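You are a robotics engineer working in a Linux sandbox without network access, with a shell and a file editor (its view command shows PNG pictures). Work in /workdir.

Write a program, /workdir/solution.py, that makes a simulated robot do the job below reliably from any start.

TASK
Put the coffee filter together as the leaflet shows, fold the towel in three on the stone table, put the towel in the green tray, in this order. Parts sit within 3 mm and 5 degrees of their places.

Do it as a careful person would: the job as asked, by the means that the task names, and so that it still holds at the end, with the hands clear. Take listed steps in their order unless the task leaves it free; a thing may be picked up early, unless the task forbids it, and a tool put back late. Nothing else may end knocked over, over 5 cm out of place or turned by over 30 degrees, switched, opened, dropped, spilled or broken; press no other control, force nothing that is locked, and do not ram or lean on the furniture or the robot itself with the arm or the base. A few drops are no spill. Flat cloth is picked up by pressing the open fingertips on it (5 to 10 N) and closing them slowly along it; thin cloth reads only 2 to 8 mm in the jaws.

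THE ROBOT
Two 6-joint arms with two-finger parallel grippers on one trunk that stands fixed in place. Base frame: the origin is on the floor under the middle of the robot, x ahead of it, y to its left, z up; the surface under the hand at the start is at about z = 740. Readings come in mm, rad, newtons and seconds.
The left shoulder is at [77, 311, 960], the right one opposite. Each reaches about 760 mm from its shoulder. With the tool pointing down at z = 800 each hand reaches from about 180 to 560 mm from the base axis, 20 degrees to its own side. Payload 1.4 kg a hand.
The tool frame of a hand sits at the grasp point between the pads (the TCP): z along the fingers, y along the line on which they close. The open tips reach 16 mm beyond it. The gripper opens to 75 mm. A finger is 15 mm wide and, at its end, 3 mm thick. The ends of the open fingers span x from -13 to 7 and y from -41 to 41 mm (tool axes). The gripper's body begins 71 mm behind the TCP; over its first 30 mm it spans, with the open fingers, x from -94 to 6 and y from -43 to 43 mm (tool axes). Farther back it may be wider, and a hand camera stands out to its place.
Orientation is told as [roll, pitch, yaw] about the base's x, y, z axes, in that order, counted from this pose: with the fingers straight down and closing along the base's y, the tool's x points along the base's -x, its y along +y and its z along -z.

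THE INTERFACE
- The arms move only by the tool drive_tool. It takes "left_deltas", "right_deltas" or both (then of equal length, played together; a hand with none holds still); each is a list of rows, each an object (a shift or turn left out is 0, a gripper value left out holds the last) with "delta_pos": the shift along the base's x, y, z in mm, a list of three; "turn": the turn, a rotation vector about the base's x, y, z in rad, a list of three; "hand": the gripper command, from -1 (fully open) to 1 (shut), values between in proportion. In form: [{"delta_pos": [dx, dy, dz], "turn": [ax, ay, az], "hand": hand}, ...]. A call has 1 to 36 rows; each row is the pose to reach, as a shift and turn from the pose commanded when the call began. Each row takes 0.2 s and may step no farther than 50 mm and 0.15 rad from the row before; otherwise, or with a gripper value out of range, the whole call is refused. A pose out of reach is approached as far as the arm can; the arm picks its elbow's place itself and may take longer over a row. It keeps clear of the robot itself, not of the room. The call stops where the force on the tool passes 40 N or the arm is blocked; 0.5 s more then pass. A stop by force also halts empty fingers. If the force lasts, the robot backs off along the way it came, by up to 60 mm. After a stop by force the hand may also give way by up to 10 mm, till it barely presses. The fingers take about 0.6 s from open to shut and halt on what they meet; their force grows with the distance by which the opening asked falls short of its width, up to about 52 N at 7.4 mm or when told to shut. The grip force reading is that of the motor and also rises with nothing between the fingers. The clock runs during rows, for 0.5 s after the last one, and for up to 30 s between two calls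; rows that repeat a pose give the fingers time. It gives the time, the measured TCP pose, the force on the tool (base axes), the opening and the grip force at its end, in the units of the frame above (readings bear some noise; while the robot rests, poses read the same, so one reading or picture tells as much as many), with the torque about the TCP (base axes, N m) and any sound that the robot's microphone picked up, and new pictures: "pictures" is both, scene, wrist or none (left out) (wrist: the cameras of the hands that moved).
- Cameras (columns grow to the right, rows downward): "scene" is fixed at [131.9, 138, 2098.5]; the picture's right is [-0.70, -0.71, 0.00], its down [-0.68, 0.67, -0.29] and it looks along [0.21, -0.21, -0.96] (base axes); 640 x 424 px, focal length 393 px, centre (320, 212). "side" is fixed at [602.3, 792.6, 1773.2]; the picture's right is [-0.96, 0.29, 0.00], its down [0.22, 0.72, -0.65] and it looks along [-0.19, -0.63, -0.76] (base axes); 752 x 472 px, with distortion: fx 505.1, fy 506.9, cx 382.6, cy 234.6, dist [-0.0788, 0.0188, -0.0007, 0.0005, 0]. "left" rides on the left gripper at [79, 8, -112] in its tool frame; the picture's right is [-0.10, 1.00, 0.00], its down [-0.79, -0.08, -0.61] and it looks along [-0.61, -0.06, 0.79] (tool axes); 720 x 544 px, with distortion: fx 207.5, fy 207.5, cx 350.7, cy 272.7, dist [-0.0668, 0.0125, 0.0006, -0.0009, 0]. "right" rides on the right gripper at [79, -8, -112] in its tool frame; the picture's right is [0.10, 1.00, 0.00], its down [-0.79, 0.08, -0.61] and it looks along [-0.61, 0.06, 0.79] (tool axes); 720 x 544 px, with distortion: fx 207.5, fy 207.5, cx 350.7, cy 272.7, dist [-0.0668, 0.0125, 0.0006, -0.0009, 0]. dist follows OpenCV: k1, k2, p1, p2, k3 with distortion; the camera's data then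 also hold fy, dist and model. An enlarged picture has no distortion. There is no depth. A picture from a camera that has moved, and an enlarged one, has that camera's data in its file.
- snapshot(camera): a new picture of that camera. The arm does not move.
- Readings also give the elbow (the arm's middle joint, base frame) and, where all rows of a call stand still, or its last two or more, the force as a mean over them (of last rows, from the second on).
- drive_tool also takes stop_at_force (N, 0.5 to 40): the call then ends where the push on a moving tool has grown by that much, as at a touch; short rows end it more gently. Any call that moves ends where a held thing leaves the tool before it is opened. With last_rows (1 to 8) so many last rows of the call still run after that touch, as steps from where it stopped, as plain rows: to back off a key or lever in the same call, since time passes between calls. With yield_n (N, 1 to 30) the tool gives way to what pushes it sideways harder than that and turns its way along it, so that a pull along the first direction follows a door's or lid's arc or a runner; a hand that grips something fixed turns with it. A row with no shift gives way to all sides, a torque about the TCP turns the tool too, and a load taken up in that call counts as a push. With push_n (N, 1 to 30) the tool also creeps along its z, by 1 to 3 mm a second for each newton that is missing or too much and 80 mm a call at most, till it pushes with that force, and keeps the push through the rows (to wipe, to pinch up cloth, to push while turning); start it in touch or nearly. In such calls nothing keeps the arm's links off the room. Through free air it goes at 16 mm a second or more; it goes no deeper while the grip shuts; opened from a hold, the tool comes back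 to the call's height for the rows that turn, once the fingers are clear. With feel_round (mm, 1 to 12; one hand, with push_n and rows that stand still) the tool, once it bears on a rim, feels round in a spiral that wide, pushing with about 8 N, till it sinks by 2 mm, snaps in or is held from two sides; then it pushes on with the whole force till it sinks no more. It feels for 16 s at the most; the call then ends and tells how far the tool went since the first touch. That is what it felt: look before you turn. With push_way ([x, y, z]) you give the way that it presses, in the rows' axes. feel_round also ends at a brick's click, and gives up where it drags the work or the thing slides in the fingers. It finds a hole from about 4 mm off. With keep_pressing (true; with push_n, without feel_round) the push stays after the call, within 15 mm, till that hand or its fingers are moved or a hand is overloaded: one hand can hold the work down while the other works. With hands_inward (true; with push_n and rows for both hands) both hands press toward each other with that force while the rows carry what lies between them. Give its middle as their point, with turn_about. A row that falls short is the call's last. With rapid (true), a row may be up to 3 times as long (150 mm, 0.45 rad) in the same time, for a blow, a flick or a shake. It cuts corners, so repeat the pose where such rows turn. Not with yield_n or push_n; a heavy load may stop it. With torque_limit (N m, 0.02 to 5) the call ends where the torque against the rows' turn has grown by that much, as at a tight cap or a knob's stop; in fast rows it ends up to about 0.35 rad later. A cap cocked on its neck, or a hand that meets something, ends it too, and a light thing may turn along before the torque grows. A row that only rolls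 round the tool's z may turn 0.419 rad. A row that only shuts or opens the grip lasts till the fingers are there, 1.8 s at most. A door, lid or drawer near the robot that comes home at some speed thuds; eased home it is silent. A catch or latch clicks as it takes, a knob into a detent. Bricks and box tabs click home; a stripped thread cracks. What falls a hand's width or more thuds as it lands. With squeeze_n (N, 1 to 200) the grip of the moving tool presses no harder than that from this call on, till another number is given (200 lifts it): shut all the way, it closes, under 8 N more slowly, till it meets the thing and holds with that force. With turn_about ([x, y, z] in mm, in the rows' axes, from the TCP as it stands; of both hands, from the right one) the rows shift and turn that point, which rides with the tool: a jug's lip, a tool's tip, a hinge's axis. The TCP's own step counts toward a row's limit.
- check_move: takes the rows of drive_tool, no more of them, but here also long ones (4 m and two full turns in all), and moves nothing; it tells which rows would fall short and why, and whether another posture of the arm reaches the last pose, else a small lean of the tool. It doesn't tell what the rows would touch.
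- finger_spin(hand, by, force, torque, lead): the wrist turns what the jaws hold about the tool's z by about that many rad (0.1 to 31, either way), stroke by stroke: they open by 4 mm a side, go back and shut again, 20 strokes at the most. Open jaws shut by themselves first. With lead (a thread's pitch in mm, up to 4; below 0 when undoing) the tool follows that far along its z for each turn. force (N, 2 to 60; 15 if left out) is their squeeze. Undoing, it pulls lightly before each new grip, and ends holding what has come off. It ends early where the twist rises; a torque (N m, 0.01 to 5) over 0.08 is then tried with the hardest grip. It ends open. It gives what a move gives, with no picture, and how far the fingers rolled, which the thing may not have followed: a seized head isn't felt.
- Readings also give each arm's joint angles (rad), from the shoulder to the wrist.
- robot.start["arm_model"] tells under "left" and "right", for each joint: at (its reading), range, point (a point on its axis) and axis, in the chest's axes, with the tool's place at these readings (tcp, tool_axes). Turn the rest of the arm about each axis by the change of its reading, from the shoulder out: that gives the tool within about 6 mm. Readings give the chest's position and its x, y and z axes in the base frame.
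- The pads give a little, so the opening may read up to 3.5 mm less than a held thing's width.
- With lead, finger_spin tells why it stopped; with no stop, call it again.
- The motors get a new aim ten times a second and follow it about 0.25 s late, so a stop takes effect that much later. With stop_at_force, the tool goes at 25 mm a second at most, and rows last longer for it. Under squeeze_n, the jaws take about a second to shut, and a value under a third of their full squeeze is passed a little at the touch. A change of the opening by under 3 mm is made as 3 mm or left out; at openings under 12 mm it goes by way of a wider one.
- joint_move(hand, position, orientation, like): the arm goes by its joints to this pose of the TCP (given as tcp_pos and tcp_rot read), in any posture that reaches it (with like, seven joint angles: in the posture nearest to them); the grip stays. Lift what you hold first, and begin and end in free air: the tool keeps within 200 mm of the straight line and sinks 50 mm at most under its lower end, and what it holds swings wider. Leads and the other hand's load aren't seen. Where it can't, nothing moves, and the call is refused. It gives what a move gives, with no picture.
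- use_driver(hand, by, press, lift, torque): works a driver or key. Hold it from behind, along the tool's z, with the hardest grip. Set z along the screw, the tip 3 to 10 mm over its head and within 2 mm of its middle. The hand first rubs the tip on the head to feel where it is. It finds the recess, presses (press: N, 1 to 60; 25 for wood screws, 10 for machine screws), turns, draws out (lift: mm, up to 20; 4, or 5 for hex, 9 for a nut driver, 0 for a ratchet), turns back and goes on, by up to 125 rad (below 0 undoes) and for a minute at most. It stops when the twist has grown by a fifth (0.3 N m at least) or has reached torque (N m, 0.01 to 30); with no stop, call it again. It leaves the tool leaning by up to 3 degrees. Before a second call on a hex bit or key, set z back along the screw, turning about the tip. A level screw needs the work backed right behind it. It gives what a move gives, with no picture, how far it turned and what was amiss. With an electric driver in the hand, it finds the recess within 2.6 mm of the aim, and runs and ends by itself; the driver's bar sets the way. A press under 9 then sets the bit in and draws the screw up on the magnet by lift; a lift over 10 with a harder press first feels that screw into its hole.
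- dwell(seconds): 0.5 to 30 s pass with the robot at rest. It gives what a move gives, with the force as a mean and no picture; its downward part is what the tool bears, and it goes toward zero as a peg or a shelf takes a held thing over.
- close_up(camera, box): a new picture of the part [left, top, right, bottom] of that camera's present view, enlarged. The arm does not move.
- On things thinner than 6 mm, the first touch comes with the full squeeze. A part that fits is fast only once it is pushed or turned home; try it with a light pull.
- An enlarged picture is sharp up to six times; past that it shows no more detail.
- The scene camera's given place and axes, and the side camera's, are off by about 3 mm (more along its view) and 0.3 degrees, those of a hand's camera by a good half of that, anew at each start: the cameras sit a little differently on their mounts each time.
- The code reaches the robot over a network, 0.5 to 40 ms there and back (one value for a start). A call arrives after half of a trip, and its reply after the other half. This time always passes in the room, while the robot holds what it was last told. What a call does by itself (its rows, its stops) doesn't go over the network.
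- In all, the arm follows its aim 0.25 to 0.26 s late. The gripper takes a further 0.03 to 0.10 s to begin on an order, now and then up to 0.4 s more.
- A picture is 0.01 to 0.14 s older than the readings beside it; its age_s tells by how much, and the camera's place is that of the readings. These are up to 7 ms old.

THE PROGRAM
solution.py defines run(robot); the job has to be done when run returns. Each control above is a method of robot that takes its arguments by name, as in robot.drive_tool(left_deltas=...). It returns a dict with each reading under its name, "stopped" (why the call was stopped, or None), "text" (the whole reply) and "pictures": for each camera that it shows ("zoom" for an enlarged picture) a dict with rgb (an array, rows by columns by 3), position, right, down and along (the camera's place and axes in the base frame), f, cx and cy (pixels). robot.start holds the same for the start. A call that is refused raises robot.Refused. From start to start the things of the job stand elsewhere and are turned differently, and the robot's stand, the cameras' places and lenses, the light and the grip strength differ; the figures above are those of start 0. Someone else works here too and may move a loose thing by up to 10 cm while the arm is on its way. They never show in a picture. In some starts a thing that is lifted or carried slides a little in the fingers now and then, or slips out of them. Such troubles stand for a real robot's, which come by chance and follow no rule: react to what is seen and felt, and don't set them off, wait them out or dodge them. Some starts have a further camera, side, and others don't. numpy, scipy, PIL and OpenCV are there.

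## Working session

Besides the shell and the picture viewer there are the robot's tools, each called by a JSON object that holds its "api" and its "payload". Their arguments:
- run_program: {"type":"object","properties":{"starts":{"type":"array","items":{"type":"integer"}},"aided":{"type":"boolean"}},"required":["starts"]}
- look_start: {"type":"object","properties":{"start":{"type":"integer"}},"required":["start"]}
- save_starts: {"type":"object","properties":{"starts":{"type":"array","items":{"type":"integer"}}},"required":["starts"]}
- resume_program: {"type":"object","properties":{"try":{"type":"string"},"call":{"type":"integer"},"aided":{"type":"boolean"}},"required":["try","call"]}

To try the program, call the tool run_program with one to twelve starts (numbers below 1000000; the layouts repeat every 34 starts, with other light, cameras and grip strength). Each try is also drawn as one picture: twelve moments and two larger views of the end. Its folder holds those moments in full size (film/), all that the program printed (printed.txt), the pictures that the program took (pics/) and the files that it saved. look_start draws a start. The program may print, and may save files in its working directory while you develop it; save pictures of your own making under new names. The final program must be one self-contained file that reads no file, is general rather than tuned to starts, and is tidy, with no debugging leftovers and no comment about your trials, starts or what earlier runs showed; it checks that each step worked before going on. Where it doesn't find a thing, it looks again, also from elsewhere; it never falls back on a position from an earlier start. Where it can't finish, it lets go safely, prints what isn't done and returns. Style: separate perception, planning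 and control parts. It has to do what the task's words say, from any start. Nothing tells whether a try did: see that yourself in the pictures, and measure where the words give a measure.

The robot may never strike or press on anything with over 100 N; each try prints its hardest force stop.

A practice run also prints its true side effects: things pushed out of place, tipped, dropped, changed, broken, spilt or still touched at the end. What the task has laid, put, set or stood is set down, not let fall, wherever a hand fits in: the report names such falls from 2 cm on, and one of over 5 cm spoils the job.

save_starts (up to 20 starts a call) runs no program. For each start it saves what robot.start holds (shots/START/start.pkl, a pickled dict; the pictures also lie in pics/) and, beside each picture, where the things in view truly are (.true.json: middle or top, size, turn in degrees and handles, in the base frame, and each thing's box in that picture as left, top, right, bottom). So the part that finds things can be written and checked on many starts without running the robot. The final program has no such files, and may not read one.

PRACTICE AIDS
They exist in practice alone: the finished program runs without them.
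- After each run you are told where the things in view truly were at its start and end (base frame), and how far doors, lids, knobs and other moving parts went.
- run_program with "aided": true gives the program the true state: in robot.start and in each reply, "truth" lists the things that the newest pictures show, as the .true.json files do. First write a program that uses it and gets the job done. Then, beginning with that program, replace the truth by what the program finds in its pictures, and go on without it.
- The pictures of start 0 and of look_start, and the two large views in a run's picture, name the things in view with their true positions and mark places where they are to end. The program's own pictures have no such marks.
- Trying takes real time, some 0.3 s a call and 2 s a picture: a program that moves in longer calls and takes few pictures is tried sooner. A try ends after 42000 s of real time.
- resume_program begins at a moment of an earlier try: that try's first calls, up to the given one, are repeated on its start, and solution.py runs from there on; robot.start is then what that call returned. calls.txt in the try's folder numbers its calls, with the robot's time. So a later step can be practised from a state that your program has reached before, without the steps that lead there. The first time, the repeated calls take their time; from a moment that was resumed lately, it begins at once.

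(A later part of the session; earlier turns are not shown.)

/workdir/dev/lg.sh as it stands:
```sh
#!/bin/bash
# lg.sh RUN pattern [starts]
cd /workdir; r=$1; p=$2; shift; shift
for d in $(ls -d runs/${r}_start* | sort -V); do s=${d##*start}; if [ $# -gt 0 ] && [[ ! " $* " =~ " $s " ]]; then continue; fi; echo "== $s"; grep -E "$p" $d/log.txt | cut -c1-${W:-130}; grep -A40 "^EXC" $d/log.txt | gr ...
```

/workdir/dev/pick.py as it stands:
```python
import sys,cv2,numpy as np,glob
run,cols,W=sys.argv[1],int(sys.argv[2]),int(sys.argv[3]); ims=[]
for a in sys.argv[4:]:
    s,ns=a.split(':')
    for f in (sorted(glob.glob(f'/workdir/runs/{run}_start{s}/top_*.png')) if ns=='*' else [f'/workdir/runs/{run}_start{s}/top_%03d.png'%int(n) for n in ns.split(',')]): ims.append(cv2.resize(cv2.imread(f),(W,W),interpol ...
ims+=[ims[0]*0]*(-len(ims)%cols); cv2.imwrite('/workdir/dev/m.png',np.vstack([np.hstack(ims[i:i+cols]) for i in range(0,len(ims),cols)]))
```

```bash
cd /workdir; cat src/a_head.py src/h_job.py src/l_filter_job.py
```

```text
"""Assemble the coffee filter, fold the towel in three and lay it in the green tray.

Lengths are in mm, angles in rad, and places in the robot's base frame.
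"""
import copy
import itertools

import cv2
import numpy as np
from scipy import ndimage
from scipy.spatial.transform import Rotation

TABLE_Z = 740.0
BOARD_SIZE, BOARD_Z = (300.0, 130.0), TABLE_Z + 8
TRAY_SIZE, TRAY_RIM_Z, TRAY_FLOOR_Z = (340.0, 180.0), TABLE_Z + 22, TABLE_Z + 4
TOWEL_LENGTH, TOWEL_WIDTH = 380.0, 280.0
FULL_OPENING, FINGERTIP = 75.0, np.array([-3.0, 0.0, 16.0])
SIDES = ("left", "right")
UP = np.array([0.0, 0.0, 1.0])


class Failure(Exception):
    """A step could not be done."""


# ======================================================================== the job: common steps

SAFE_Z = TRAVEL_Z + FINGERTIP[2]


class Bench:
    """The rig and what is known of the table."""

    def __init__(self, rig):
        self.rig = rig
        self.table, self.slabs, self.posts, self.table_colours = None, {}, [], {}

    @property
    def room(self):
        return Room(self.table, self.slab("tray"), self.slab("board"), self.posts)

    def slab(self, name):
        return Rect(self.slabs[name][:2], self.slabs[name][2], *SLABS[name][0])

    def find_again(self, view):
        """Follow the tray and the board, with what stands on it, in a picture; tells whether one has moved."""
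        room, moved = self.room, False
        for name in SLABS:
            place = find_slab(view, name, self.slabs[name])
            if place is not None and not lies_at(Rect(place[:2], place[2], *SLABS[name][0]), self.slab(name), 5):
                place[2] = self.slabs[name][2] + wrap(place[2] - self.slabs[name][2], np.pi)
                self.slabs[name], moved = place, True
        self.posts = room.with_board(self.slab("board")).posts
        return moved

    def rest_pose(self, side):
        arm = self.rig.arms[side]
        return at(arm.kinematics.base + [115, 30 * arm.sign], 1030), attitude(0.0, -0.35, 0.0)

    def way_up(self, side):
        """A pose straight above the hand, clear of all that stands on the table."""
        arm = self.rig.arms[side]
        position, axes = arm.aim
        if position[2] >= SAFE_Z:
            return position, axes
        return np.array([max(position[0], 270.0), position[1], SAFE_Z]), axes

    def park(self, sides=SIDES):
        """Draw the hands back over the platform, out of the scene camera's view of the table."""
        for turn in range(6):
            away = [side for side in sides if norm(self.rig.arms[side].aim[0] - self.rest_pose(side)[0]) > 20]
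            if not away or self.rig.move_all({side: [self.way_up(side), self.rest_pose(side)] for side in away}, 46.0):
                return
            self.part_hands(sideways=turn % 3 < 2)

    def part_hands(self, sideways):
        """Move each hand away from the other arm, or from the other hand, as far as it has room."""
        for arm, other in itertools.permutations(self.rig.arms.values()):
            position, axes = arm.pose
            across = arm.sign * left_of(heading(other.kinematics.bearing(other.pose[0])))
            way = at(35 * (across if sideways else unit((position - other.pose[0])[:2])), 0 if sideways else 8)
            if self.table is None or self.room.ball_space(arm, arm_balls(arm, position + way, axes)) > 5:
                self.rig.shift(arm.side, way)

    def poses_beside(self):
        """Poses from which the right hand sees the table beside the robot, unless the tray is known to be ahead."""
        kinematics = self.rig.arms["right"].kinematics
        if self.slabs["tray"] is not None and kinematics.bearing(self.slabs["tray"]) > -1.0:
            return []
        return [(at(kinematics.base + 300 * heading(bearing), 960), attitude(0.0, -tilt, bearing - 1.0))
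                for bearing, tilt in ((-0.9, 0.15), (-1.25, 0.0))]

    def survey_poses(self, side):
        """Varied hand poses from which the camera sees the tray and the board."""
        arm = self.rig.arms[side]
        middle = np.mean([place[:2] for place in self.slabs.values()], axis=0)
        bearing = np.clip(arm.kinematics.bearing(middle), -0.85, 0.85)
        poses = []
        for swing, reach, z, tilt, turn in ((0.0, 290, 960, 0.05, 0.35), (-0.45, 330, 885, 0.0, -0.3),
                                            (-0.4, 420, 900, 0.0, 0.6), (-0.15, 510, 930, 0.4, 0.9),
                                            (0.1, 490, 940, 0.35, -0.1), (0.15, 400, 885, -0.1, -0.4),
                                            (0.1, 340, 900, 0.0, 0.8)):
            direction = bearing - arm.sign * swing
            position = at(arm.kinematics.base + reach * heading(direction), z)
            position[0] = max(position[0], 280.0)
            yaw = direction + arm.sign * turn
            tilt = max(tilt, arm.least_tilt(position, yaw, margin=0.15))
            if tilt < 1.0:
                poses.append((position, attitude(0.0, -tilt, yaw)))
        return poses + (self.poses_beside() if side == "right" else [])

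    def find_slabs(self, scene):
        """Where the tray and the board roughly are: in a scene picture, or else as the hands see them."""
        self.slabs = {name: find_slab(scene, name) for name in SLABS}
        ahead = [(side, (at(arm.kinematics.base + [300, 0], 1080), attitude(0.0, -0.4, 0.0)))
                 for side, arm in self.rig.arms.items()]
        for side, pose in ahead + [("right", pose) for pose in self.poses_beside()]:
            lost = [name for name in SLABS if self.slabs[name] is None]
            if lost:
                self.rig.move(side, *pose, step=46.0)
                view = self.rig.picture(side)
                self.slabs.update({name: find_slab(view, name) for name in lost})
                self.park([side])
        if any(place is None for place in self.slabs.values()):
            raise Failure("the tray or the board is not to be seen")

    def hand_shots(self, side):
        """Pictures from a hand's camera, each with the side, the joint readings and the friction's lean."""
        arm, shots = self.rig.arms[side], []
        for pose in self.survey_poses(side):
            self.rig.move(side, *pose, step=46.0)
            shots.append((self.rig.raw_picture(side), side, arm.joints, arm.lean))
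        self.table_colours[side] = np.median([table_colour(shot[0]) for shot in shots], axis=0)
        self.park([side])
        return shots

    def calibrate(self):
        """Find the tray and the board, and with them the errors of the arms and the scene camera."""
        rig = self.rig
        self.park()
        for _ in range(3):
            scene = rig.raw_picture("scene")
            self.table_colours["scene"] = table_colour(scene)
            self.find_slabs(scene)
            errors, rig.scene_error, self.slabs, misfit = calibrate(
                {side: arm.kinematics for side, arm in rig.arms.items()}, [scene],
                self.hand_shots("left") + self.hand_shots("right"), self.slabs)
            if all(len(gaps) > 30 and np.median(gaps) < 1.5 for gaps in misfit.values()):
                break
        else:
            raise Failure("the cameras do not agree on where things are")
        for side, arm in rig.arms.items():
            arm.errors = errors[side]
            arm.aim = arm.pose
        self.table = table_frame(self.slab("tray"), self.slab("board"))


# ======================================================================== the job: the filter

def best_worth(row):
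    return max(map(by_worth, row.values()), default=-np.inf)


def best_part(row):
    return max(row.values(), key=by_worth)[1]


class FilterJob:
    """Stack the chamber on the cup, lower the plunger into it and put the lid on."""

    ORDER = (CUP, CHAMBER, PLUNGER, LID)
    TOPS = (None, CUP, CHAMBER, CHAMBER, LID)
    COCKED = 0.11

    def __init__(self, bench):
        self.bench, self.rig = bench, bench.rig
        self.planner = FilterPlanner(bench.room, self.rig.arms)
        self.arm = self.planner.arm
        self.side = self.arm.side
        self.loose, self.cup, self.built, self.sitings, self.carried = {}, None, 0, 0, None

    def run(self):
        troubles = 0
        for _ in range(20):
            try:
                if not self.loose:
                    self.survey()
                if self.built < 4 and not self.advance():
                    self.loose = {}
            except Failure:
                self.put_down()
                self.loose, troubles = {}, troubles + 1
                if troubles > 2:
                    raise
            if self.built == 4:
                self.bench.posts = [self.top().post()]
                return
        raise Failure(f"the {self.ORDER[self.built].name} does not go into its place")

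    def confirm(self):
        """See that the stack still stands whole, and put its lid back if that has come off."""
        self.planner.room = self.bench.room
        self.cup.centre[:2] += np.subtract(self.bench.posts[0], self.top().post())[:2]
        top = self.top()
        if not any(self.in_place(LID, self.look_at(top, 9.0)) for _ in self.viewpoints(top.centre, 3)):
            self.loose, self.built = {}, 3
            self.run()

    def advance(self):
        """Bring the next part to its place, or nearer to it; tells whether all is still known."""
        planner = self.planner
        part = next((part for part in self.loose.values() if part.lies), self.loose.get(self.ORDER[self.built]))
        if part is None:
            return False
        if part.lies:
            return self.stand_up(part)
        others = self.others(part.kind)
        if part.kind is CUP:
            fit_to_build = planner.can_build(part, others)
            limit = np.inf if not fit_to_build else -1 if self.sitings > 1 else planner.drawback(part) - 25
            move = self.relocation(part, lambda cup: planner.drawback(cup) < limit and planner.can_build(cup, others))
            if move or not fit_to_build:
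                moved = self.relocate(part, move)
                self.sitings += moved
                return moved
            self.book(part)
            return True
        goal = seated(part.kind, self.cup)
        attitudes = self.grasp(part, goal)
        if attitudes is None:
            return self.relocate(part, self.relocation(part, lambda spot: len(planner.grasps(spot, goal, others)) > 8))
        return self.add(part, *attitudes)

    # ---- what stands where

    def top(self):
        return seated(self.TOPS[self.built], self.cup)

    def others(self, kind):
        return [part for part in self.loose.values() if part.kind is not kind] + ([self.top()] if self.built else [])

    def safe_z(self):
        return max([part.post()[3] for part in self.others(None)] + [BOARD_Z + CHAMBER.height + 8]) + 22

    def restack(self, top):
        """Take the place of the whole stack from that of its top part."""
        self.cup = Part(CUP, top.point(CUP.level - top.kind.seat), top.axis)

    def book(self, top):
        self.loose.pop(self.ORDER[self.built], None)
        self.built += 1
        self.restack(top)

    def look(self, middle, radius):
        return Sight(self.rig.close_up(self.side, around(middle, radius)), self.bench.table_colours[self.side])

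    def look_at(self, part, reach):
        return self.look(part.centre, part.kind.radius + reach + 12).track(part, reach, 4.0, 0.1)

    def viewpoints(self, point, count):
        """Take the hand to one place after another from which it sees a point."""
        for route in itertools.islice(self.planner.look_routes(point, self.safe_z() + 25, self.others(None)), count):
            if self.rig.play(route.paths({self.side: FULL_OPENING})):
                yield

    def sightings(self):
        """Rays to round steel faces: from the scene camera, from the hand at several places, and farther afield."""
        board, table, colours = self.planner.board, self.bench.table, self.bench.table_colours
        self.bench.park()
        scene = Sight(self.rig.close_up("scene", around(at(board.middle, BOARD_Z), 250)), colours["scene"])
        yield scene.view.position, scene.discs(board.middle, 280, table)
        for along in (-110, 0, 110):
            for _ in self.viewpoints(at(board.point(along, 0), BOARD_Z + 70), 1):
                sight = Sight(self.rig.picture(self.side), colours[self.side])
                yield sight.view.position, sight.discs(board.middle, 280, table)
        self.bench.park()
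        scene = Sight(self.rig.picture("scene"), colours["scene"])
        yield scene.view.position, scene.discs(table.middle, 560, table)

    def identify(self, eye, ray, roles):
        """For each role (a kind and the height of its foot), the worth and the fit of the round face on a ray."""
        guesses = [Part(kind, eye + ray * (BOARD_Z - 2 + foot + kind.level - eye[2]) / ray[2]) for kind, foot in roles]
        middle = np.mean([guess.centre for guess in guesses], axis=0)
        rows = []
        for _ in self.viewpoints(middle, 3):
            sight = self.look(middle, 80)
            fits = [sight.track(guess, 11.0, 8.0, 0.25) for guess in guesses]
            rows.append({role: (self.planner.likeness(part, role[1]), part) for role, part in zip(roles, fits)})
            if best_worth(rows[-1]) > 0.6 or len(rows) > 1 and max(part.seen for part in fits) < 0.15:
                break
        return max(rows, key=best_worth, default={})

    def identify_fallen(self, eye, ray, roles):
        """The same for a tube that lies on its side, and for the lid on its back."""
        middle, row = eye + ray * (BOARD_Z + 35 - eye[2]) / ray[2], {role: (-1.0, None) for role in roles}
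        sights, ground = [self.look(middle, 80) for _ in self.viewpoints(middle, 5)], self.planner.ground(middle)
        for kind, foot in roles:
            if len(sights) > 2 and not foot and kind is not PLUNGER:
                part = upturned_lid(sights, middle, ground) if kind is LID else lying_tube(kind, sights, middle, ground)
                row[kind, foot] = part.seen - (0.08 if kind is LID else 0.32), part
        return row

    def roles(self, built):
        """What is to be seen when so many parts are in place: the loose ones and the top of the stack."""
        top = [(self.TOPS[built], self.TOPS[built].seat)] if built else []
        return [(kind, 0.0) for kind in self.ORDER[built:]] + top

    def survey(self):
        """Find the loose parts and the stack, on which the next part may have come to lie, or which may be down."""
        states = [self.built, self.built + 1, 0] if self.built > 1 else [0, 2] if self.built else [0]
        roles, rows = list(dict.fromkeys(role for built in states for role in self.roles(built))), []
        for eye, rays in self.sightings():
            for identify, doubt in ((self.identify, 0.3), (self.identify_fallen, 0.6)):
                for ray in rays:
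                    known = [row for row in rows if best_part(row).shines_on(eye, ray)]
< truncated lines 316-330 >
...max(choices, key=lambda choice: sum(map(by_worth, choice)), default=None)
        if best is None or min(map(by_worth, best)) < 0.2:
            return False
        parts = [part for _, part in best]
        cocked = built and parts[-1].kind is CHAMBER and parts[-1].tilt > self.COCKED
        if built > self.built and not cocked and not self.shows(self.ORDER[built - 1], parts[-1]):
            return False
        if cocked or built > self.built and not self.sits_right(parts[-1]):
            self.built = self.ORDER.index(parts[-1].kind)
            self.loose, self.cup = {part.kind: part for part in parts}, self.planner.standing(CUP, parts[-1].point(0))
            return True
        self.loose, self.built = {part.kind: part for part in parts[:4 - built]}, built
        if built:
            self.restack(parts[-1])
        return True

    def sits_right(self, top):
        """Whether the top of the stack is level and at its height."""
        ground = max(self.planner.ground(top.centre), self.cup.point(0)[2])
        slant = min(top.tilt, max(norm(top.axis - self.cup.axis), top.tilt - 0.05))
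        return top.seen >= 0.5 and slant <= 0.06 and top.point(-top.kind.seat)[2] <= ground + 5

    def shows(self, kind, top):
        """Whether the knob of the lid or the plunger, if that was added last, is seen at the top of the stack."""
        if kind is LID:
            places = itertools.chain([None], self.viewpoints(top.centre, 2))
            return any(self.look(top.centre, 45).knob_contrast(top) > 0.15 for _ in places)
        plunger = Part(PLUNGER, top.point(PLUNGER.seat + PLUNGER.level - CHAMBER.seat), top.axis)
        sights = (self.look(top.centre, 45) for _ in self.viewpoints(top.centre, 2))
        return kind in TUBES or any(sight.shows_knob(plunger) for sight in sights)

    def in_place(self, kind, top):
        return self.sits_right(top) and self.shows(kind, top)

    # ---- handling

    def pad(self):
        position, axes = self.arm.pose
        return position + axes @ PAD

    def placed(self, held):
        position, axes = self.arm.pose
        return held.moved(axes, position)

    def gripped(self, part):
        position, axes = self.arm.pose
        return part.moved(axes.T, -axes.T @ position)

    def holding(self, kind):
        return abs(self.arm.opening - kind.grip_width + 1.5) < 4

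    def travel(self, position, axes, hanging, opening=None):
        """Go over all parts to a pose, with something that hangs this far below the TCP."""
        z = self.safe_z() + hanging
        start, first_axes = self.arm.aim
        poses = [(at(start, max(z, start[2])), first_axes), (at(position, max(z, position[2])), axes, opening),
                 (position, axes)]
        return self.rig.play({self.side: through(self.arm.aim, poses)})

    def grip(self, part, approach):
        """Come in from this offset, shut the fingers on a part and lift it; gives it in the tool's frame."""
        rig, side, grip = self.rig, self.side, part.point(part.kind.grip_level)
        rig.nudge(side, PAD, grip + approach, 1.5)
        rig.shift(side, grip - self.pad(), stop_at_force=12.0)
        rig.nudge(side, PAD, grip, 1.2, 3)
        held, self.carried = self.gripped(part), part.kind
        rig.stand({side: [0.0]}, squeeze_n=20.0)
        rig.stand({side: [0.0] * 2}, squeeze_n=45.0)
        rig.shift(side, 20 * unit(approach))
        return held

    def pick(self, part, axes):
        """Take a part and lift it; gives it in the tool's frame, or None."""
        kind, rig, side = part.kind, self.rig, self.side
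        self.travel(part.point(kind.height + 22) - axes @ PAD, axes, 20, jaw_width(kind))
        found = self.look_at(part, 9.0)
        if found.seen < 0.5:
            rig.shift(side, (self.safe_z() + 25 - self.pad()[2]) * UP)
            fits = (self.look_at(part, 9.0) for _ in self.viewpoints(part.centre, 2))
            found = next((other for other in fits if other.seen >= 0.5), None)
            if found is None:
                return None
            self.travel(found.point(kind.height + 22) - axes @ PAD, axes, 20, jaw_width(kind))
        held = self.in_hand(self.grip(found, (kind.height + 22 - kind.grip_level) * found.axis), 5.0)
        if held is None or not is_firm(held):
            self.put_down()
            return None
        return held

    def in_hand(self, held, reach, sight=None):
        """The held part anew in the tool's frame, or None if the hand has lost it."""
        if not self.holding(held.kind):
            return None
        sight, bore = sight or self.look(self.placed(held).centre, 50), held.kind in TUBES
        found = sight.track(self.placed(held), reach, reach, reach / 30, bore=bore)
        if found.seen < 0.5:
            fits = [sight.track(self.placed(guess), 5.0, 5.0, 0.15, bore=bore) for guess in slips(held)]
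            found = max([found] + [part for part in fits if part.seen > 0.5], key=lambda part: part.seen)
        return self.gripped(found) if found.seen > 0.35 else held

    def release(self, kind):
        """Open the fingers and draw them up, clear of all parts."""
        self.rig.stand({self.side: [20.0 if kind is PLUNGER else jaw_width(kind)] * 2})
        self.carried = None
        self.rig.shift(self.side, max(self.safe_z() + 12 - self.pad()[2], kind.height - kind.grip_level + 25) * UP)

    def put_down(self):
        """Lower what the hand still holds till it stands on something, and let go."""
        if self.carried:
            if self.holding(self.carried):
                self.rig.shift(self.side, (TABLE_Z + self.carried.grip_level - self.pad()[2]) * UP, stop_at_force=10.0)
            self.release(self.carried)

    def set_down(self, held, axes, goal):
        """Stand the held part on a free spot; tells whether it stands there."""
        if norm(goal.centre - self.placed(held).centre) > 70:
            self.travel(goal.point(32) - axes @ held.point(0), axes, held.kind.grip_level + 12)
            held = self.in_hand(held, 4.0) or held
        if self.holding(held.kind):
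            axes = turn_onto(axes @ held.axis, UP) @ axes if axes[2, 2] < -0.65 else axes
            self.rig.move(self.side, goal.point(14) - axes @ held.point(0), axes, step=15.0)
            self.rig.nudge(self.side, held.point(0), goal.point(10), 2.0)
            self.rig.shift(self.side, -13 * UP, stop_at_force=10.0)
        self.release(held.kind)
        self.loose[held.kind] = self.look_at(goal, 8.0)
        return self.loose[held.kind].seen > 0.5

    def grasp(self, part, goal):
        """The best attitudes for taking a part to its goal that the robot itself finds free, or None."""
        for take, give in self.planner.grasps(part, goal, self.others(part.kind))[:30]:
            grip = part.point(part.kind.grip_level - 3) - take @ PAD
            if self.rig.is_clear({self.side: [(at(grip, SAFE_Z), take, None), (grip, take, None)]}):
                return take, give
        return None

    def relocation(self, part, suits):
        """The first spot that suits a part, with the attitudes that take it there, or None."""
        spots = filter(suits, self.planner.spots(part, self.others(part.kind)))
        for spot in itertools.islice(spots, 0, 40, 4):
            attitudes = self.grasp(part, spot)
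            if attitudes:
                return spot, *attitudes
        return None

    def relocate(self, part, move):
        """Take a part to a spot or, with no such move, make room round it; tells whether all is still known."""
        neighbours = sorted((other for other in self.loose.values() if other is not part and not other.lies),
                            key=lambda other: norm(other.centre - part.centre))
        taken, place = part, part.post()[:2]
        while move is None:
            if not neighbours or norm(neighbours[0].centre[:2] - place) > 130:
                return self.push_free(part)
            taken = neighbours.pop(0)
            move = self.relocation(taken, lambda spot: norm(spot.centre[:2] - place) > 135)
        spot, take, give = move
        held = self.pick(taken, take)
        return held is not None and self.set_down(held, give, spot)

    def push_free(self, part):
        """Push a part that the hand has no room to take into the open. It then has to be found anew."""
        rig, side, z = self.rig, self.side, self.safe_z() + 25
        for axes, first, last in self.planner.pushes(part, self.others(part.kind)):
            poses = [(point - axes @ PAD, axes) for point in (at(first, z), first, last)]
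            if rig.is_clear({side: through(self.arm.aim, poses, 80.0)}):
                self.travel(at(first, z) - axes @ PAD, axes, 20, jaw_width(PLUNGER))
                for point in (first + 45 * UP, first, last):
                    if rig.shift(side, point - self.pad(), stop_at_force=14.0):
                        rig.nudge(side, PAD, point, 2.0, 2)
                rig.shift(side, 8 * unit(first - last))
                rig.shift(side, (z - self.pad()[2]) * UP)
                return False
        raise Failure("the hand has no room to take a part of the filter")

    def stand_up(self, part):
        """Set a fallen part on its foot, or lay it where that can be done. It then has to be found anew."""
        kind, z = part.kind, self.safe_z() + 50
        grip = part.point(kind.grip_level)
        for take, give, goal in self.planner.rightings(part, self.others(kind))[:30]:
            poses = [(at(point, level) - axes @ PAD, axes) for point, level, axes in (
                (grip, z, take), (grip, grip[2], take), (grip, z, take), (goal, z, give), (goal, goal[2], give))]
            if self.rig.is_clear({self.side: through(self.arm.aim, poses, 80.0)}):
                break
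        else:
            return self.relocate(part, None)
        self.travel(grip + 45 * UP - take @ PAD, take, 50, FULL_OPENING)
        self.grip(part, 45 * UP)
        if self.holding(kind):
            self.travel(goal + 20 * UP - give @ PAD, give, 50)
            self.rig.nudge(self.side, PAD, goal + 14 * UP, 2.0)
            self.rig.shift(self.side, -22 * UP, stop_at_force=10.0)
        self.release(kind)
        return False

    def hover(self, held, axes, under, offset):
        """Bring the held part's foot to this offset from the stack's rim, and fit both anew.

        None stands for a part that is lost from the hand or from sight.
        """
        far = offset[2] > 15
        leeway = (9.0, 2.0, 0.01, 1.4) if far else (2.5, 0.7, 0.01, 1.1) if offset[2] > 0 else (3.0, 2.0, 0.03, 2.2)
        self.rig.move(self.side, under.centre + offset - axes @ held.point(0), axes, step=15.0)
        for _ in range(3):
            self.rig.nudge(self.side, held.point(0), under.centre + offset, 2.5 if far else 0.9)
            if not self.holding(held.kind):
                return None, under
            rise = max(offset[2] + held.kind.level, 0) / 2
            sight = self.look(under.centre + rise * UP, 44 + rise / 2)
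            if far or held.kind is CHAMBER:
                held = self.in_hand(held, 4.0, sight)
            under = sight.track(under, *leeway)
            if under.seen < 0.4 or far and under.tilt > self.COCKED or not is_firm(held):
                return held, None
            if far or norm((self.placed(held).point(0) - under.centre - offset)[:2]) < 1.0:
                break
        return held, under

    def slip_on(self, held, axes, under):
        """Lean the chamber or the lid, dip its low edge into the rim, sweep that to the wall and lower it."""
        out, up = unit(at(-axes[:2, 0], 0)), under.axis
        held, under = self.hover(held, rotation(0.09 * np.cross(UP, out)) @ axes, under, 6 * up - 4.5 * out)
        if held is not None and under is not None:
            for depth, ahead, tries in ((0.3, -4.5, 2), (1.0, 2.5, 4), (5.5, 2.5, 2)):
                self.rig.nudge(self.side, held.point(0), under.centre - depth * up + ahead * out, 1.3, tries)
            held = self.in_hand(held, 3.0)
        return held, under

    def lower_into(self, held, axes, under):
        """Lower the plunger down the middle of the chamber till it is just over the floor."""
        held, under = self.hover(held, axes, under, 5 * under.axis)
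        if held is not None and under is not None:
            floor = (PLUNGER.seat - CHAMBER.seat - CHAMBER.height) * under.axis
            self.rig.nudge(self.side, held.point(0), under.centre - 7 * under.axis, 1.5, 2)
            for depth in (0.5, 0.85, 0.85):
                way = under.centre + depth * floor - self.placed(held).point(0)
                if way[2] < -3:
                    self.rig.shift(self.side, way, stop_at_force=12.0)
            if (self.placed(held).point(0) - under.centre - floor)[2] < 15:
                held, found = self.hover(held, self.arm.aim[1], under, floor + 4 * under.axis)
                under = found or under
        return held, under

    def add(self, part, take, give):
        """Take a loose part and seat it on the stack; tells whether all is still known."""
        kind, held, under = part.kind, self.pick(part, take), self.top()
        if held is None:
            return False
        del self.loose[kind]
        self.travel(under.centre + 28 * UP - give @ held.point(0), give, kind.grip_level + 12)
        for misses in range(5):
            held, under = self.hover(held, turn_onto(give @ held.axis, under.axis) @ give, under, 28 * UP)
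            if held is None or under is None:
                break
            self.restack(under)
            if self.built == 1 and misses and not self.planner.stands_firm(self.cup):
                break
            insert = self.lower_into if kind is PLUNGER else self.slip_on
            held, under = insert(held, turn_onto(give @ held.axis, under.axis) @ give, under)
            if held is None or under is None:
                break
            self.restack(under)
            error = self.placed(held).point(0) - seated(kind, self.cup).point(0)
            ahead = error[:2] @ unit(-give[:2, 0])
            if error[2] < 8 if kind is PLUNGER else error[2] < 4.5 + misses / 2 and ahead > -1:
                return self.leave(kind)
            self.rig.shift(self.side, (under.centre[2] + 20 - self.placed(held).point(0)[2]) * UP)
        spots = self.planner.spots(part, self.others(kind))
        if self.holding(kind) and spots:
            self.rig.shift(self.side, 25 * UP)
            self.set_down(held, take, spots[0])
        self.put_down()
        return False

    def leave(self, kind):
        """Let go of a part on the stack and see how it sits; one that sits badly counts as loose again."""
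        self.release(kind)
        top = self.look_at(seated(self.TOPS[self.built + 1], self.cup), 9.0)
        if self.in_place(kind, top):
            self.book(top)
            return True
        self.loose[kind] = top
        return top.seen > 0.5 and kind is not PLUNGER
```

```bash
cd /workdir; cat src/d_room.py src/dd_parts.py; ls runs/070_start252/pics | head -60
```

```text
# ======================================================================== perception: the room

def soft(x):
    """0 below -0.5, 1 above 0.5 and a ramp between."""
    return np.clip(x + 0.5, 0, 1)


def disc(radius):
    return cv2.getStructuringElement(cv2.MORPH_ELLIPSE, (2 * int(radius) + 1,) * 2)


def mean_under(image, mask):
    """For each pixel, the mean of an image under a mask centred on it."""
    return cv2.filter2D(image, -1, (mask / mask.sum()).astype(np.float32), borderType=cv2.BORDER_CONSTANT)


def blobs(mask):
    """The connected parts of a mask, the largest first."""
    count, labels, stats, _ = cv2.connectedComponentsWithStats(mask.astype(np.uint8))
    return [labels == i for i in sorted(range(1, count), key=lambda i: -stats[i, cv2.CC_STAT_AREA])[:12]]


def table_colour(view):
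    """The colour of the bare table in a picture: that of the brighter half of the work area."""
    grid = Grid((430, -100), 260, 12)
    pixels = grid.pixels(view, TABLE_Z)
    colours = sample(cv2.GaussianBlur(view.rgb, (0, 0), 1.5), pixels)[pixels[..., 0] >= 0].astype(float) + 1
    if len(colours) < 20:
        colours = view.rgb[::8, ::8].reshape(-1, 3).astype(float) + 1
    return np.median(colours[colours[:, 1] >= np.median(colours[:, 1])], axis=0)


class Colours:
    """What each pixel looks like, judged against the table's colour."""

    def __init__(self, view, table=None, blur=0.8):
        table = table_colour(view) if table is None else table
        self.relative = cv2.GaussianBlur(view.rgb.astype(np.float32), (0, 0), blur) / table.astype(np.float32)
        log = np.log(self.relative + 0.03)
        self.red, self.blue, self.light = log[..., 0] - log[..., 1], log[..., 2] - log[..., 1], log[..., 1]
        self.table = (soft((0.10 - abs(self.red)) / 0.08) * soft((0.13 - abs(self.blue)) / 0.08)
                      * soft((self.light + 0.8) / 0.3))
        self.tray = soft((-self.red - 0.25) / 0.4)
        self.board = soft((self.red - 0.12) / 0.16) * soft((-self.light - 0.15) / 0.3)


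SLABS = {"tray": (TRAY_SIZE, TRAY_RIM_Z, 25.0), "board": (BOARD_SIZE, BOARD_Z, 8.0)}


def slab_outline(name, place, eye):
    """Points on the straight edges that bound the tray or the board as seen from eye.

    Gives them in the slab's own frame, with the edges' outward normals.
    """
    (length, width), top, corner = SLABS[name]
    eye = Rect(place[:2], place[2], length, width).local(eye)
    points, normals = [], []
    for normal, reach, span in (((1, 0), length, width), ((-1, 0), length, width),
                                ((0, 1), width, length), ((0, -1), width, length)):
        normal = np.array(normal, float)
        z = TABLE_Z + 0.5 if eye @ normal > reach / 2 else top - 0.5
        for s in np.arange(corner - span / 2, span / 2 - corner, 8.0):
            points.append(at(normal * reach / 2 + left_of(normal) * s, z))
            normals.append(at(normal, 0))
    return np.array(points), np.array(normals)


def placed(points, place):
    return points @ rotation([0, 0, place[2]]).T + at(place, 0)


def match_outline(view, colours, name, place, search):
    """Where a slab's edges show near their expected places: own points, pixels, pixel normals."""
    own, normals = slab_outline(name, place, view.position)
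    points = placed(own, place)
    seen = view.sees(points, 6) & (abs(np.linalg.norm(view.project(points) - view.centre, axis=1))
                                   < 1.7 * view.focal[0])
    own, normals, points = own[seen], normals[seen], points[seen]
    if not len(own):
        return own, np.zeros((0, 2)), np.zeros((0, 2))
    pixels = view.project(points)
    along = view.project(placed(own + np.cross(UP, normals), place)) - pixels
    across = np.c_[-along[:, 1], along[:, 0]] / np.linalg.norm(along, axis=1, keepdims=True)
    across *= np.sign(np.sum((view.project(placed(own + normals, place)) - pixels) * across, 1))[:, None]
    span, offsets = 10, np.arange(-search - 5, search + 5.1, 0.5)
    lines = pixels[:, None] + across[:, None] * offsets[None, :, None]
    slab = np.cumsum(sample(getattr(colours, name), lines), 1) / span
    table = np.cumsum(sample(colours.table, lines), 1) / span
    score = ((2 * slab[:, span:-span] - slab[:, :-2 * span] - slab[:, 2 * span:])
             * (table[:, 2 * span:] - table[:, span:-span] > 0.25))
    good, best = score.max(1) > 0.4, score.argmax(1) + span
    tint = sample(colours.relative[..., 0] - colours.relative[..., 1], lines) * (1 if name == "board" else -1)
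    near = best[:, None] + np.arange(-5, 6)
    drop = np.maximum(-np.take_along_axis(np.diff(tint, axis=1), near, 1), 0) ** 2 + 1e-9
    shift = np.sum(drop * (offsets[near] + 0.25), 1) / drop.sum(1)
    return own[good], (pixels + across * shift[:, None])[good], across[good]


def outline_error(view, place, match):
    own, pixels, across = match
    return np.sum((view.project(placed(own, place)) - pixels) * across, 1)


def fitted_slab(view, colours, name, place):
    """How many points of a slab's outline bear out its place, and that place, fitted from a rough one."""
    for search in (8, 4, 3):
        match = match_outline(view, colours, name, place, search)
        if len(match[0]) < 20:
            return 0, place
        place = fit(lambda x: outline_error(view, x, match), place, place, [10, 10, 0.1], 1.0)
    return np.sum(abs(outline_error(view, place, match)) < 1), place


def find_slab(view, name, expected=None):
    """The place (x, y, direction) of the tray or the board in a picture, or None."""
    (length, width), top, _ = SLABS[name]
    colours, grid = Colours(view), Grid((430, -100), 560, 5)
    pixels = grid.pixels(view, top)
    slab, table = sample(getattr(colours, name), pixels), sample(colours.table, pixels)
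    reach = int(length / 2 + 50) // grid.step
    local = np.stack(np.meshgrid(*[np.arange(-reach, reach + 1)] * 2), -1)[..., ::-1] * grid.step
    best, rough = 0.45, None
    for angle in np.radians(np.arange(-90, 90, 4)):
        distance = Rect((0, 0), angle, length, width).distance(local)
        left = local @ left_of(heading(angle)) > 0
        score = mean_under(slab - 0.5 * table, distance < 0) + np.minimum(
            *(mean_under(0.5 * table - slab, (abs(distance - 17) < 13) & half) for half in (left, ~left)))
        _, value, _, cell = cv2.minMaxLoc(score)
        if value > best:
            best, rough = value, np.r_[grid.world(cell), angle]
    fits = [fitted_slab(view, colours, name, guess) for guess in (expected, rough) if guess is not None]
    support, place = max(fits, key=by_worth, default=(0, None))
    return place if support >= 15 else None


def calibrate(kinematics, scene_views, hand_shots, places):
    """Both arms' errors and the scene camera's error, from views of the tray and the board.

    hand_shots are (view, side, joint readings, lean); places are the slabs' rough places.
    Also gives the slabs' places and the misfit of each camera's edge points.
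    """
    names = list(places)
    cameras = ["scene"] * len(scene_views) + [side for _, side, _, _ in hand_shots]
    colours = [Colours(view) for view in scene_views + [shot[0] for shot in hand_shots]]
    mean = np.r_[ArmErrors.MEAN, ArmErrors.MEAN, np.zeros(9), np.concatenate([places[name] for name in names])]
    spread = np.r_[ArmErrors.SPREAD, ArmErrors.SPREAD, 3, 3, 5, [0.005] * 3, [0.5] * 3, [30, 30, 0.1] * len(names)]

    def unpack(x):
        arms = {side: ArmErrors(kinematics[side], x[8 * i:8 * i + 8]) for i, side in enumerate(SIDES)}
        views = ([correct_scene(view, x[16:22]) for view in scene_views]
                 + [arms[side].correct(view, q, lean) for view, side, q, lean in hand_shots])
        return arms, views, dict(zip(names, x[25:].reshape(-1, 3)))

    def errors(x):
        _, views, slabs = unpack(x)
        edge_bias = dict(zip(SIDES + ("scene",), x[22:25]))
        return [np.concatenate([outline_error(view, slabs[name], match[name]) for name in names]) - edge_bias[camera]
                for view, match, camera in zip(views, matches, cameras)]

    x = mean
    for search, scale in ((40, 16.0), (25, 8.0), (12, 4.0), (6, 2.5), (4, 2.0)):
        _, views, slabs = unpack(x)
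        matches = [{name: match_outline(view, tint, name, slabs[name], 5 if camera == "scene" else search)
                    for name in names} for view, tint, camera in zip(views, colours, cameras)]
        weights = [3.0 if camera == "scene" else 1.0 for camera in cameras]
        x = fit(lambda x: np.concatenate([w * e for w, e in zip(weights, errors(x))]), x, mean, spread / 2, scale, 3)
    misfit = {camera: np.abs(np.concatenate([e for e, c in zip(errors(x), cameras) if c == camera]))
              for camera in set(cameras)}
    arms, _, slabs = unpack(x)
    return arms, x[16:22], slabs, misfit


# ======================================================================== perception: the filter's parts

class Kind:
    """A part's measures, from its foot: its round top face, its grip and its seat above the cup's foot."""

    def __init__(self, name, radius, level, height, grip_width, grip_level, seat):
        self.name, self.radius, self.level, self.height = name, radius, level, height
        self.grip_width, self.grip_level, self.seat = grip_width, grip_level, seat


CUP = Kind("cup", 27.25, 58.0, 58.0, 56.0, 38.0, 0.0)
CHAMBER = Kind("chamber", 27.25, 68.0, 68.0, 56.0, 48.0, 51.0)
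PLUNGER = Kind("plunger", 22.35, 3.0, 50.0, 13.0, 46.0, 58.0)
LID = Kind("lid", 27.25, 8.0, 26.0, 16.0, 21.0, 112.0)
LID_BY_RIM = Kind("lid", 27.25, 8.0, 26.0, 56.0, 7.0, 112.0)
TUBES, BORE = (CUP, CHAMBER), 25.7


class Part:
    """A part in its place: the middle of its round top face, and its axis."""

    def __init__(self, kind, centre, axis=UP, seen=0.0):
        self.kind, self.centre, self.axis, self.seen = kind, np.array(centre, float), unit(axis), seen

    @property
    def tilt(self):
        return float(np.arccos(np.clip(self.axis[2], -1, 1)))

    @property
    def lies(self):
        return self.tilt > 1.0

    @property
    def lowest(self):
        return self.point(0)[2] - 24 * np.sin(self.tilt)

    def point(self, level):
        return self.centre + (level - self.kind.level) * self.axis

    def spokes(self, eye, angles):
        """Directions square to the axis, at these angles from the one that faces an eye."""
        aside = unit(np.cross(self.axis, eye - self.centre))
        return np.multiply.outer(np.cos(angles), np.cross(aside, self.axis)) + np.multiply.outer(np.sin(angles), aside)

    def moved(self, turn, shift):
        return Part(self.kind, turn @ self.centre + shift, turn @ self.axis, self.seen)

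    def post(self):
        """An upright cylinder round the part: x, y, radius and top."""
        kind, slant = self.kind, np.sin(self.tilt)
        radius = np.hypot(kind.radius, kind.height / 2) if self.lies else kind.radius + slant * kind.height / 2
        x, y, z = self.point(kind.height / 2)
        return x, y, radius, z + abs(self.axis[2]) * kind.height / 2 + slant * kind.radius

    def shines_on(self, eye, ray):
        """Whether its round top face, or its flank if it lies, is what shows on a ray."""
        middle = self.point(self.kind.height / 2) if self.lies else self.centre
        return norm(np.cross(middle - eye, ray)) < (32 if self.lies else 22)


class Sight:
    """A picture of steel parts. Their tops mirror the bluish ceiling, and the tubes are dark inside."""

    def __init__(self, view, table):
        colours = Colours(view, table, 1.0)
        self.view = view
        self.shine = np.clip((colours.blue - colours.red) / 0.15, -0.3, 1.5) * (1 - colours.tray)
        self.dark = -np.log(colours.relative.mean(axis=-1) + 0.03) / 2

    def shine_at(self, points):
        return np.clip(1.5 * sample(self.shine, self.view.project(points)), 0, 1)

    def shine_map(self, grid, z):
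        return np.clip(1.5 * sample(self.shine, grid.pixels(self.view, z)), 0, 1)

    def discs(self, middle, half, table):
        """The rays from the camera to the round steel faces on the table round a place, the clearest first."""
        grid = Grid(middle, half, 2.0)
        shine, radii = self.shine_map(grid, BOARD_Z + 35), np.hypot(*np.mgrid[-19:20, -19:20]) * grid.step
        score = mean_under(shine, radii < 23) - 1.2 * mean_under(shine, (radii > 31) & (radii < 38))
        score, rays = cv2.GaussianBlur(score, (0, 0), 2) * (table.distance(grid.points() + 40 * table.along) < 0), []
        while score.max() > 0.2 and len(rays) < 7:
            cell = cv2.minMaxLoc(score)[3]
            rays.append(unit(at(grid.world(cell), BOARD_Z + 35) - self.view.position))
            cv2.circle(score, cell, 19, 0, -1)
        return rays

    def end_shine(self, tube):
        """How much the end of a tube shines, or None if it is turned away."""
        if tube.axis @ unit(self.view.position - tube.centre) < 0.2:
            return None
        spokes = tube.spokes(self.view.position, np.arange(18) * np.pi / 9)[:, None] * np.arange(2, 17, 3)[:, None]
        return float(np.percentile(sample(self.shine, self.view.project(tube.centre + spokes)), 70))

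    def shows_knob(self, plunger):
        """Whether the round edge of the plunger's knob shows against the smooth inside of the chamber."""
        spokes = at(heading(np.arange(24) * np.pi / 12), 0)[:, None] * np.arange(4.0, 7.6, 0.5)[:, None]
        rings = (plunger.point(PLUNGER.height) + at(shift, 0) + spokes
                 for shift in itertools.product(range(-5, 6), repeat=2))
        steps = (np.ptp(sample(self.dark, self.view.project(ring)), axis=1) for ring in rings)
        return any(np.percentile(step, 15) > 0.1 for step in steps)

    def knob_contrast(self, lid):
        """How much darker it is where the lid's black knob should be than on its face to either side."""
        spokes = lid.spokes(self.view.position, np.outer([1, -1], np.linspace(1.0, 2.5, 12)))
        knob, face = (sample(self.dark, self.view.project(ring))
                      for ring in (lid.point(LID.height) + 4.5 * spokes, lid.centre + 21 * spokes))
        return float(knob.min() - np.percentile(face, 85))

    def track(self, guess, reach, depth, slant, arc=np.pi, bore=False):
        """A part fitted to the edge of its top face, or of its bore, on the arc that faces the camera.

        The guess may be off by reach sideways, depth along its axis and slant in tilt.
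        """
        view, cue, radius = (self.view, self.dark, BORE) if bore else (self.view, self.shine, guess.kind.radius)
        x = first = np.r_[guess.centre, guess.axis[:2] / guess.axis[2]]
        angles = np.linspace(-arc, arc, 90, endpoint=False)

        def misfit(x):
            axis = unit([x[3], x[4], 1])
            hits = view.position + rays * ((x[:3] - view.position) @ axis / (rays @ axis))[:, None]
            return np.linalg.norm(hits - x[:3], axis=1) - radius

        for search in np.geomspace(reach, 1.2, 4):
            spokes = Part(guess.kind, x[:3], [x[3], x[4], 1]).spokes(view.position, angles)
            radii = radius + np.arange(-search - 1, search + 1, 0.1)
            pixels = view.project(x[:3] + spokes[:, None] * radii[:, None])
            sums = np.cumsum(sample(cue, pixels), axis=1) / 10
            inner, outer = sums[:, 10:-10] - sums[:, :-20], sums[:, 20:] - sums[:, 10:-10]
            drop = (inner - outer) * soft((inner - 0.25) / 0.3)
            good = (drop.max(axis=1) > 0.22) & view.sees(x[:3] + radius * spokes, 8)
            if good.sum() < 12:
                return Part(guess.kind, guess.centre, guess.axis)
            rays = view.rays(pixels[good, drop.argmax(axis=1)[good] + 10])
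            x = fit(misfit, x, first, [reach, reach, depth, slant, slant], search / 5, 4)
        return Part(guess.kind, x[:3], [x[3], x[4], 1], float(np.sum(abs(misfit(x)) < 0.35)) / len(angles))


def lying_tube(kind, sights, middle, ground):
    """The tube on its side that best fits the shine of its flank in several pictures of a place.

    Of its ends, the mouth shines too, while the foot mirrors the warm ground.
    """
    grid, offsets, fits = Grid(middle, 90, 2.0), Grid((0, 0), 56, 2.0).points(), []
    shine = np.mean([sight.shine_map(grid, ground + 1.5 * kind.radius) for sight in sights], axis=0)
    near = np.linalg.norm(grid.points() - middle[:2], axis=-1) < 35
    for angle in np.arange(0, np.pi, 0.04):
        gaps = Rect((0, 0), angle, kind.height, 38).distance(offsets)
        contrast = mean_under(shine, gaps < 0) - mean_under(shine, abs(gaps - 7.5) < 3.5)
        _, score, _, cell = cv2.minMaxLoc(contrast * near)
        fits.append((score, at(grid.world(cell), ground + kind.grip_width / 2), at(heading(angle), 0)))
    score, middle, axis = max(fits, key=by_worth)
    tubes = [Part(kind, middle + sense * kind.height / 2 * axis, sense * axis, score) for sense in (1, -1)]
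    shines = [[sight.end_shine(tube) for sight in sights] for tube in tubes]
    return tubes[np.argmax([max((value for value in values if value is not None), default=-0.1) for values in shines])]


def upturned_lid(sights, middle, ground):
    """The lid, resting on its knob and its rim, that best fits the shine in several pictures of a place."""
    slant, fits = 0.66, []
    places = at(Grid(middle, 36, 2.5).points().reshape(-1, 2), ground + LID.radius * np.sin(slant))
    for angle in np.arange(24) * np.pi / 12:
        axis = at(np.sin(slant) * heading(angle), -np.cos(slant))
        spokes = Part(LID, middle, axis).spokes(middle + UP, np.arange(20) * np.pi / 10)
        inner, outer = (np.mean([sight.shine_at(places[:, None] + radius * spokes) for sight in sights], axis=(0, 2))
                        for radius in (25, 31))
        fits.append(Part(LID_BY_RIM, places[np.argmax(inner - outer)], axis, np.max(inner - outer)))
    return max(fits, key=lambda part: part.seen)
000_left.json
000_left.png
000_right.json
000_right.png
000_scene.json
000_scene.png
000_side.json
000_side.png
003_scene.json
003_scene.png
006_left.json
006_left.png
010_left.json
010_left.png
013_left.json
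013_left.png
017_left.json
017_left.png
021_left.json
021_left.png
024_left.json
024_left.png
028_left.json
028_left.png
033_right.json
033_right.png
036_right.json
036_right.png
040_right.json
040_right.png
043_right.json
043_right.png
047_right.json
047_right.png
050_right.json
050_right.png
054_right.json
054_right.png
057_right.json
057_right.png
061_right.json
061_right.png
066_zoom.json
066_zoom.png
070_zoom.json
070_zoom.png
073_zoom.json
073_zoom.png
077_zoom.json
077_zoom.png
080_zoom.json
080_zoom.png
084_zoom.json
084_zoom.png
087_zoom.json
087_zoom.png
091_zoom.json
091_zoom.png
095_zoom.json
095_zoom.png
```

```bash
cd /workdir/dev; W=170 ./lg.sh 070 '^(FILTERFAIL|SHOVE|LANE|STEP|DONE|EXC|Not done|CHECKPOINT|TROUBLE|TRAY)' 252; cat ../runs/070_start252/printed.txt | tail -5; python3 pick.py 070 2 700 252:3,66,70,73
```

```text
== 252
CHECKPOINT cal 54
FILTERFAIL a part of the filter is not to be found
FILTERFAIL a part of the filter is not to be found
STEP survey []  built 0 ['cup', 'chamber', 'plunger', 'lid']
STEP in_place ['chamber'] True built 1 ['plunger', 'lid']
STEP leave ['chamber'] True built 2 ['plunger', 'lid']
STEP add ['chamber'] True built 2 ['plunger', 'lid']
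STEP knob True
STEP in_place ['plunger'] True built 2 ['lid']
STEP leave ['plunger'] True built 3 ['lid']
STEP add ['plunger'] True built 3 ['lid']
STEP lidknob 0.18
STEP in_place ['lid'] True built 3 []
STEP leave ['lid'] True built 4 []
STEP add ['lid'] True built 4 []
CHECKPOINT filter 705
LANE None
SHOVE #707-762 right [[332, -143], [514, 21]] tilt 0.30 ([426.0, -105.0], -135.0, [-118, -24], 873.0) -> ([426.0, -105.0], -135.0, [-125, -17], 873.0)
SHOVE #764-817 right [[328, -135], [514, 21]] tilt 0.30 ([426.0, -105.0], -135.0, [-125, -17], 873.0) -> ([426.0, -105.0], -135.0, [-133, 6], 873.0)
SHOVE #818-868 right [[332, -144], [514, 21]] tilt 0.30 ([426.0, -105.0], -135.0, [-133, 6], 873.0) -> ([426.0, -105.0], -135.0, [-133, 6], 873.0)
SHOVE #870-923 right [[330, -138], [514, 21]] tilt 0.30 ([426.0, -105.0], -135.0, [-133, 6], 873.0) -> ([426.0, -105.0], -135.0, [-132, 7], 873.0)
SHOVE #924-983 right [[332, -144], [514, 21]] tilt 0.30 ([426.0, -105.0], -135.0, [-132, 7], 873.0) -> ([426.0, -105.0], -135.0, [-132, 7], 873.0)
SHOVE #985-1034 right [[330, -138], [514, 21]] tilt 0.30 ([426.0, -105.0], -135.0, [-132, 7], 873.0) -> ([426.0, -105.0], -135.0, [-132, 7], 873.0)
SHOVE #1035-1092 right [[332, -144], [514, 21]] tilt 0.30 ([426.0, -105.0], -135.0, [-132, 7], 873.0) -> ([426.0, -105.0], -135.0, [-132, 7], 873.0)
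SHOVE #1094-1146 right [[332, -137], [514, 21]] tilt 0.30 ([426.0, -105.0], -135.0, [-132, 7], 873.0) -> ([426.0, -105.0], -135.0, [-132, 7], 873.0)
SHOVE #1147-1203 right [[332, -144], [514, 21]] tilt 0.30 ([426.0, -105.0], -135.0, [-132, 7], 873.0) -> ([426.0, -105.0], -135.0, [-132, 7], 873.0)
SHOVE #1205-1252 right [[332, -144], [514, 21]] tilt 0.30 ([426.0, -105.0], -135.0, [-132, 7], 873.0) -> ([426.0, -105.0], -135.0, [-132, 7], 873.0)
LANE None
Not done: fold the towel and put it in the tray. Reason: there is no free place on the table that both hands reach.
STEP in_place ['lid'] False built 4 []
STEP in_place ['lid'] False built 4 []
STEP in_place ['lid'] False built 4 []
STEP lidknob 0.13
STEP lidknob 0.11
STEP lidknob 0.35
STEP survey []  built 4 []
DONE t1569 towel 671[ WARN:0@0.007] global loadsave.cpp:275 findDecoder imread_('/workdir/runs/070_start252/top_003.png'): can't open/read file: check file path/integrity
Traceback (most recent call last):
  File "/workdir/dev/pick.py", line 5, in <module>
    for f in (sorted(glob.glob(f'/workdir/runs/{run}_start{s}/top_*.png')) if ns=='*' else [f'/workdir/runs/{run}_start{s}/top_%03d.png'%int(n) for n in ns.split(',')]): ims.append(cv2.resize(cv2.imread(f),(W,W),interpolation=cv2.INTER_AREA))
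                                                                                                                                                                                     ~~~~~~~~~~^^^^^^^^^^^^^^^^^^^^^^^^^^^^^^^^^^^^^^^^^^^^^^^^^^
cv2.error: OpenCV(4.12.0) /io/opencv/modules/imgproc/src/resize.cpp:4208: error: (-215:Assertion failed) !ssize.empty() in function 'resize'
```

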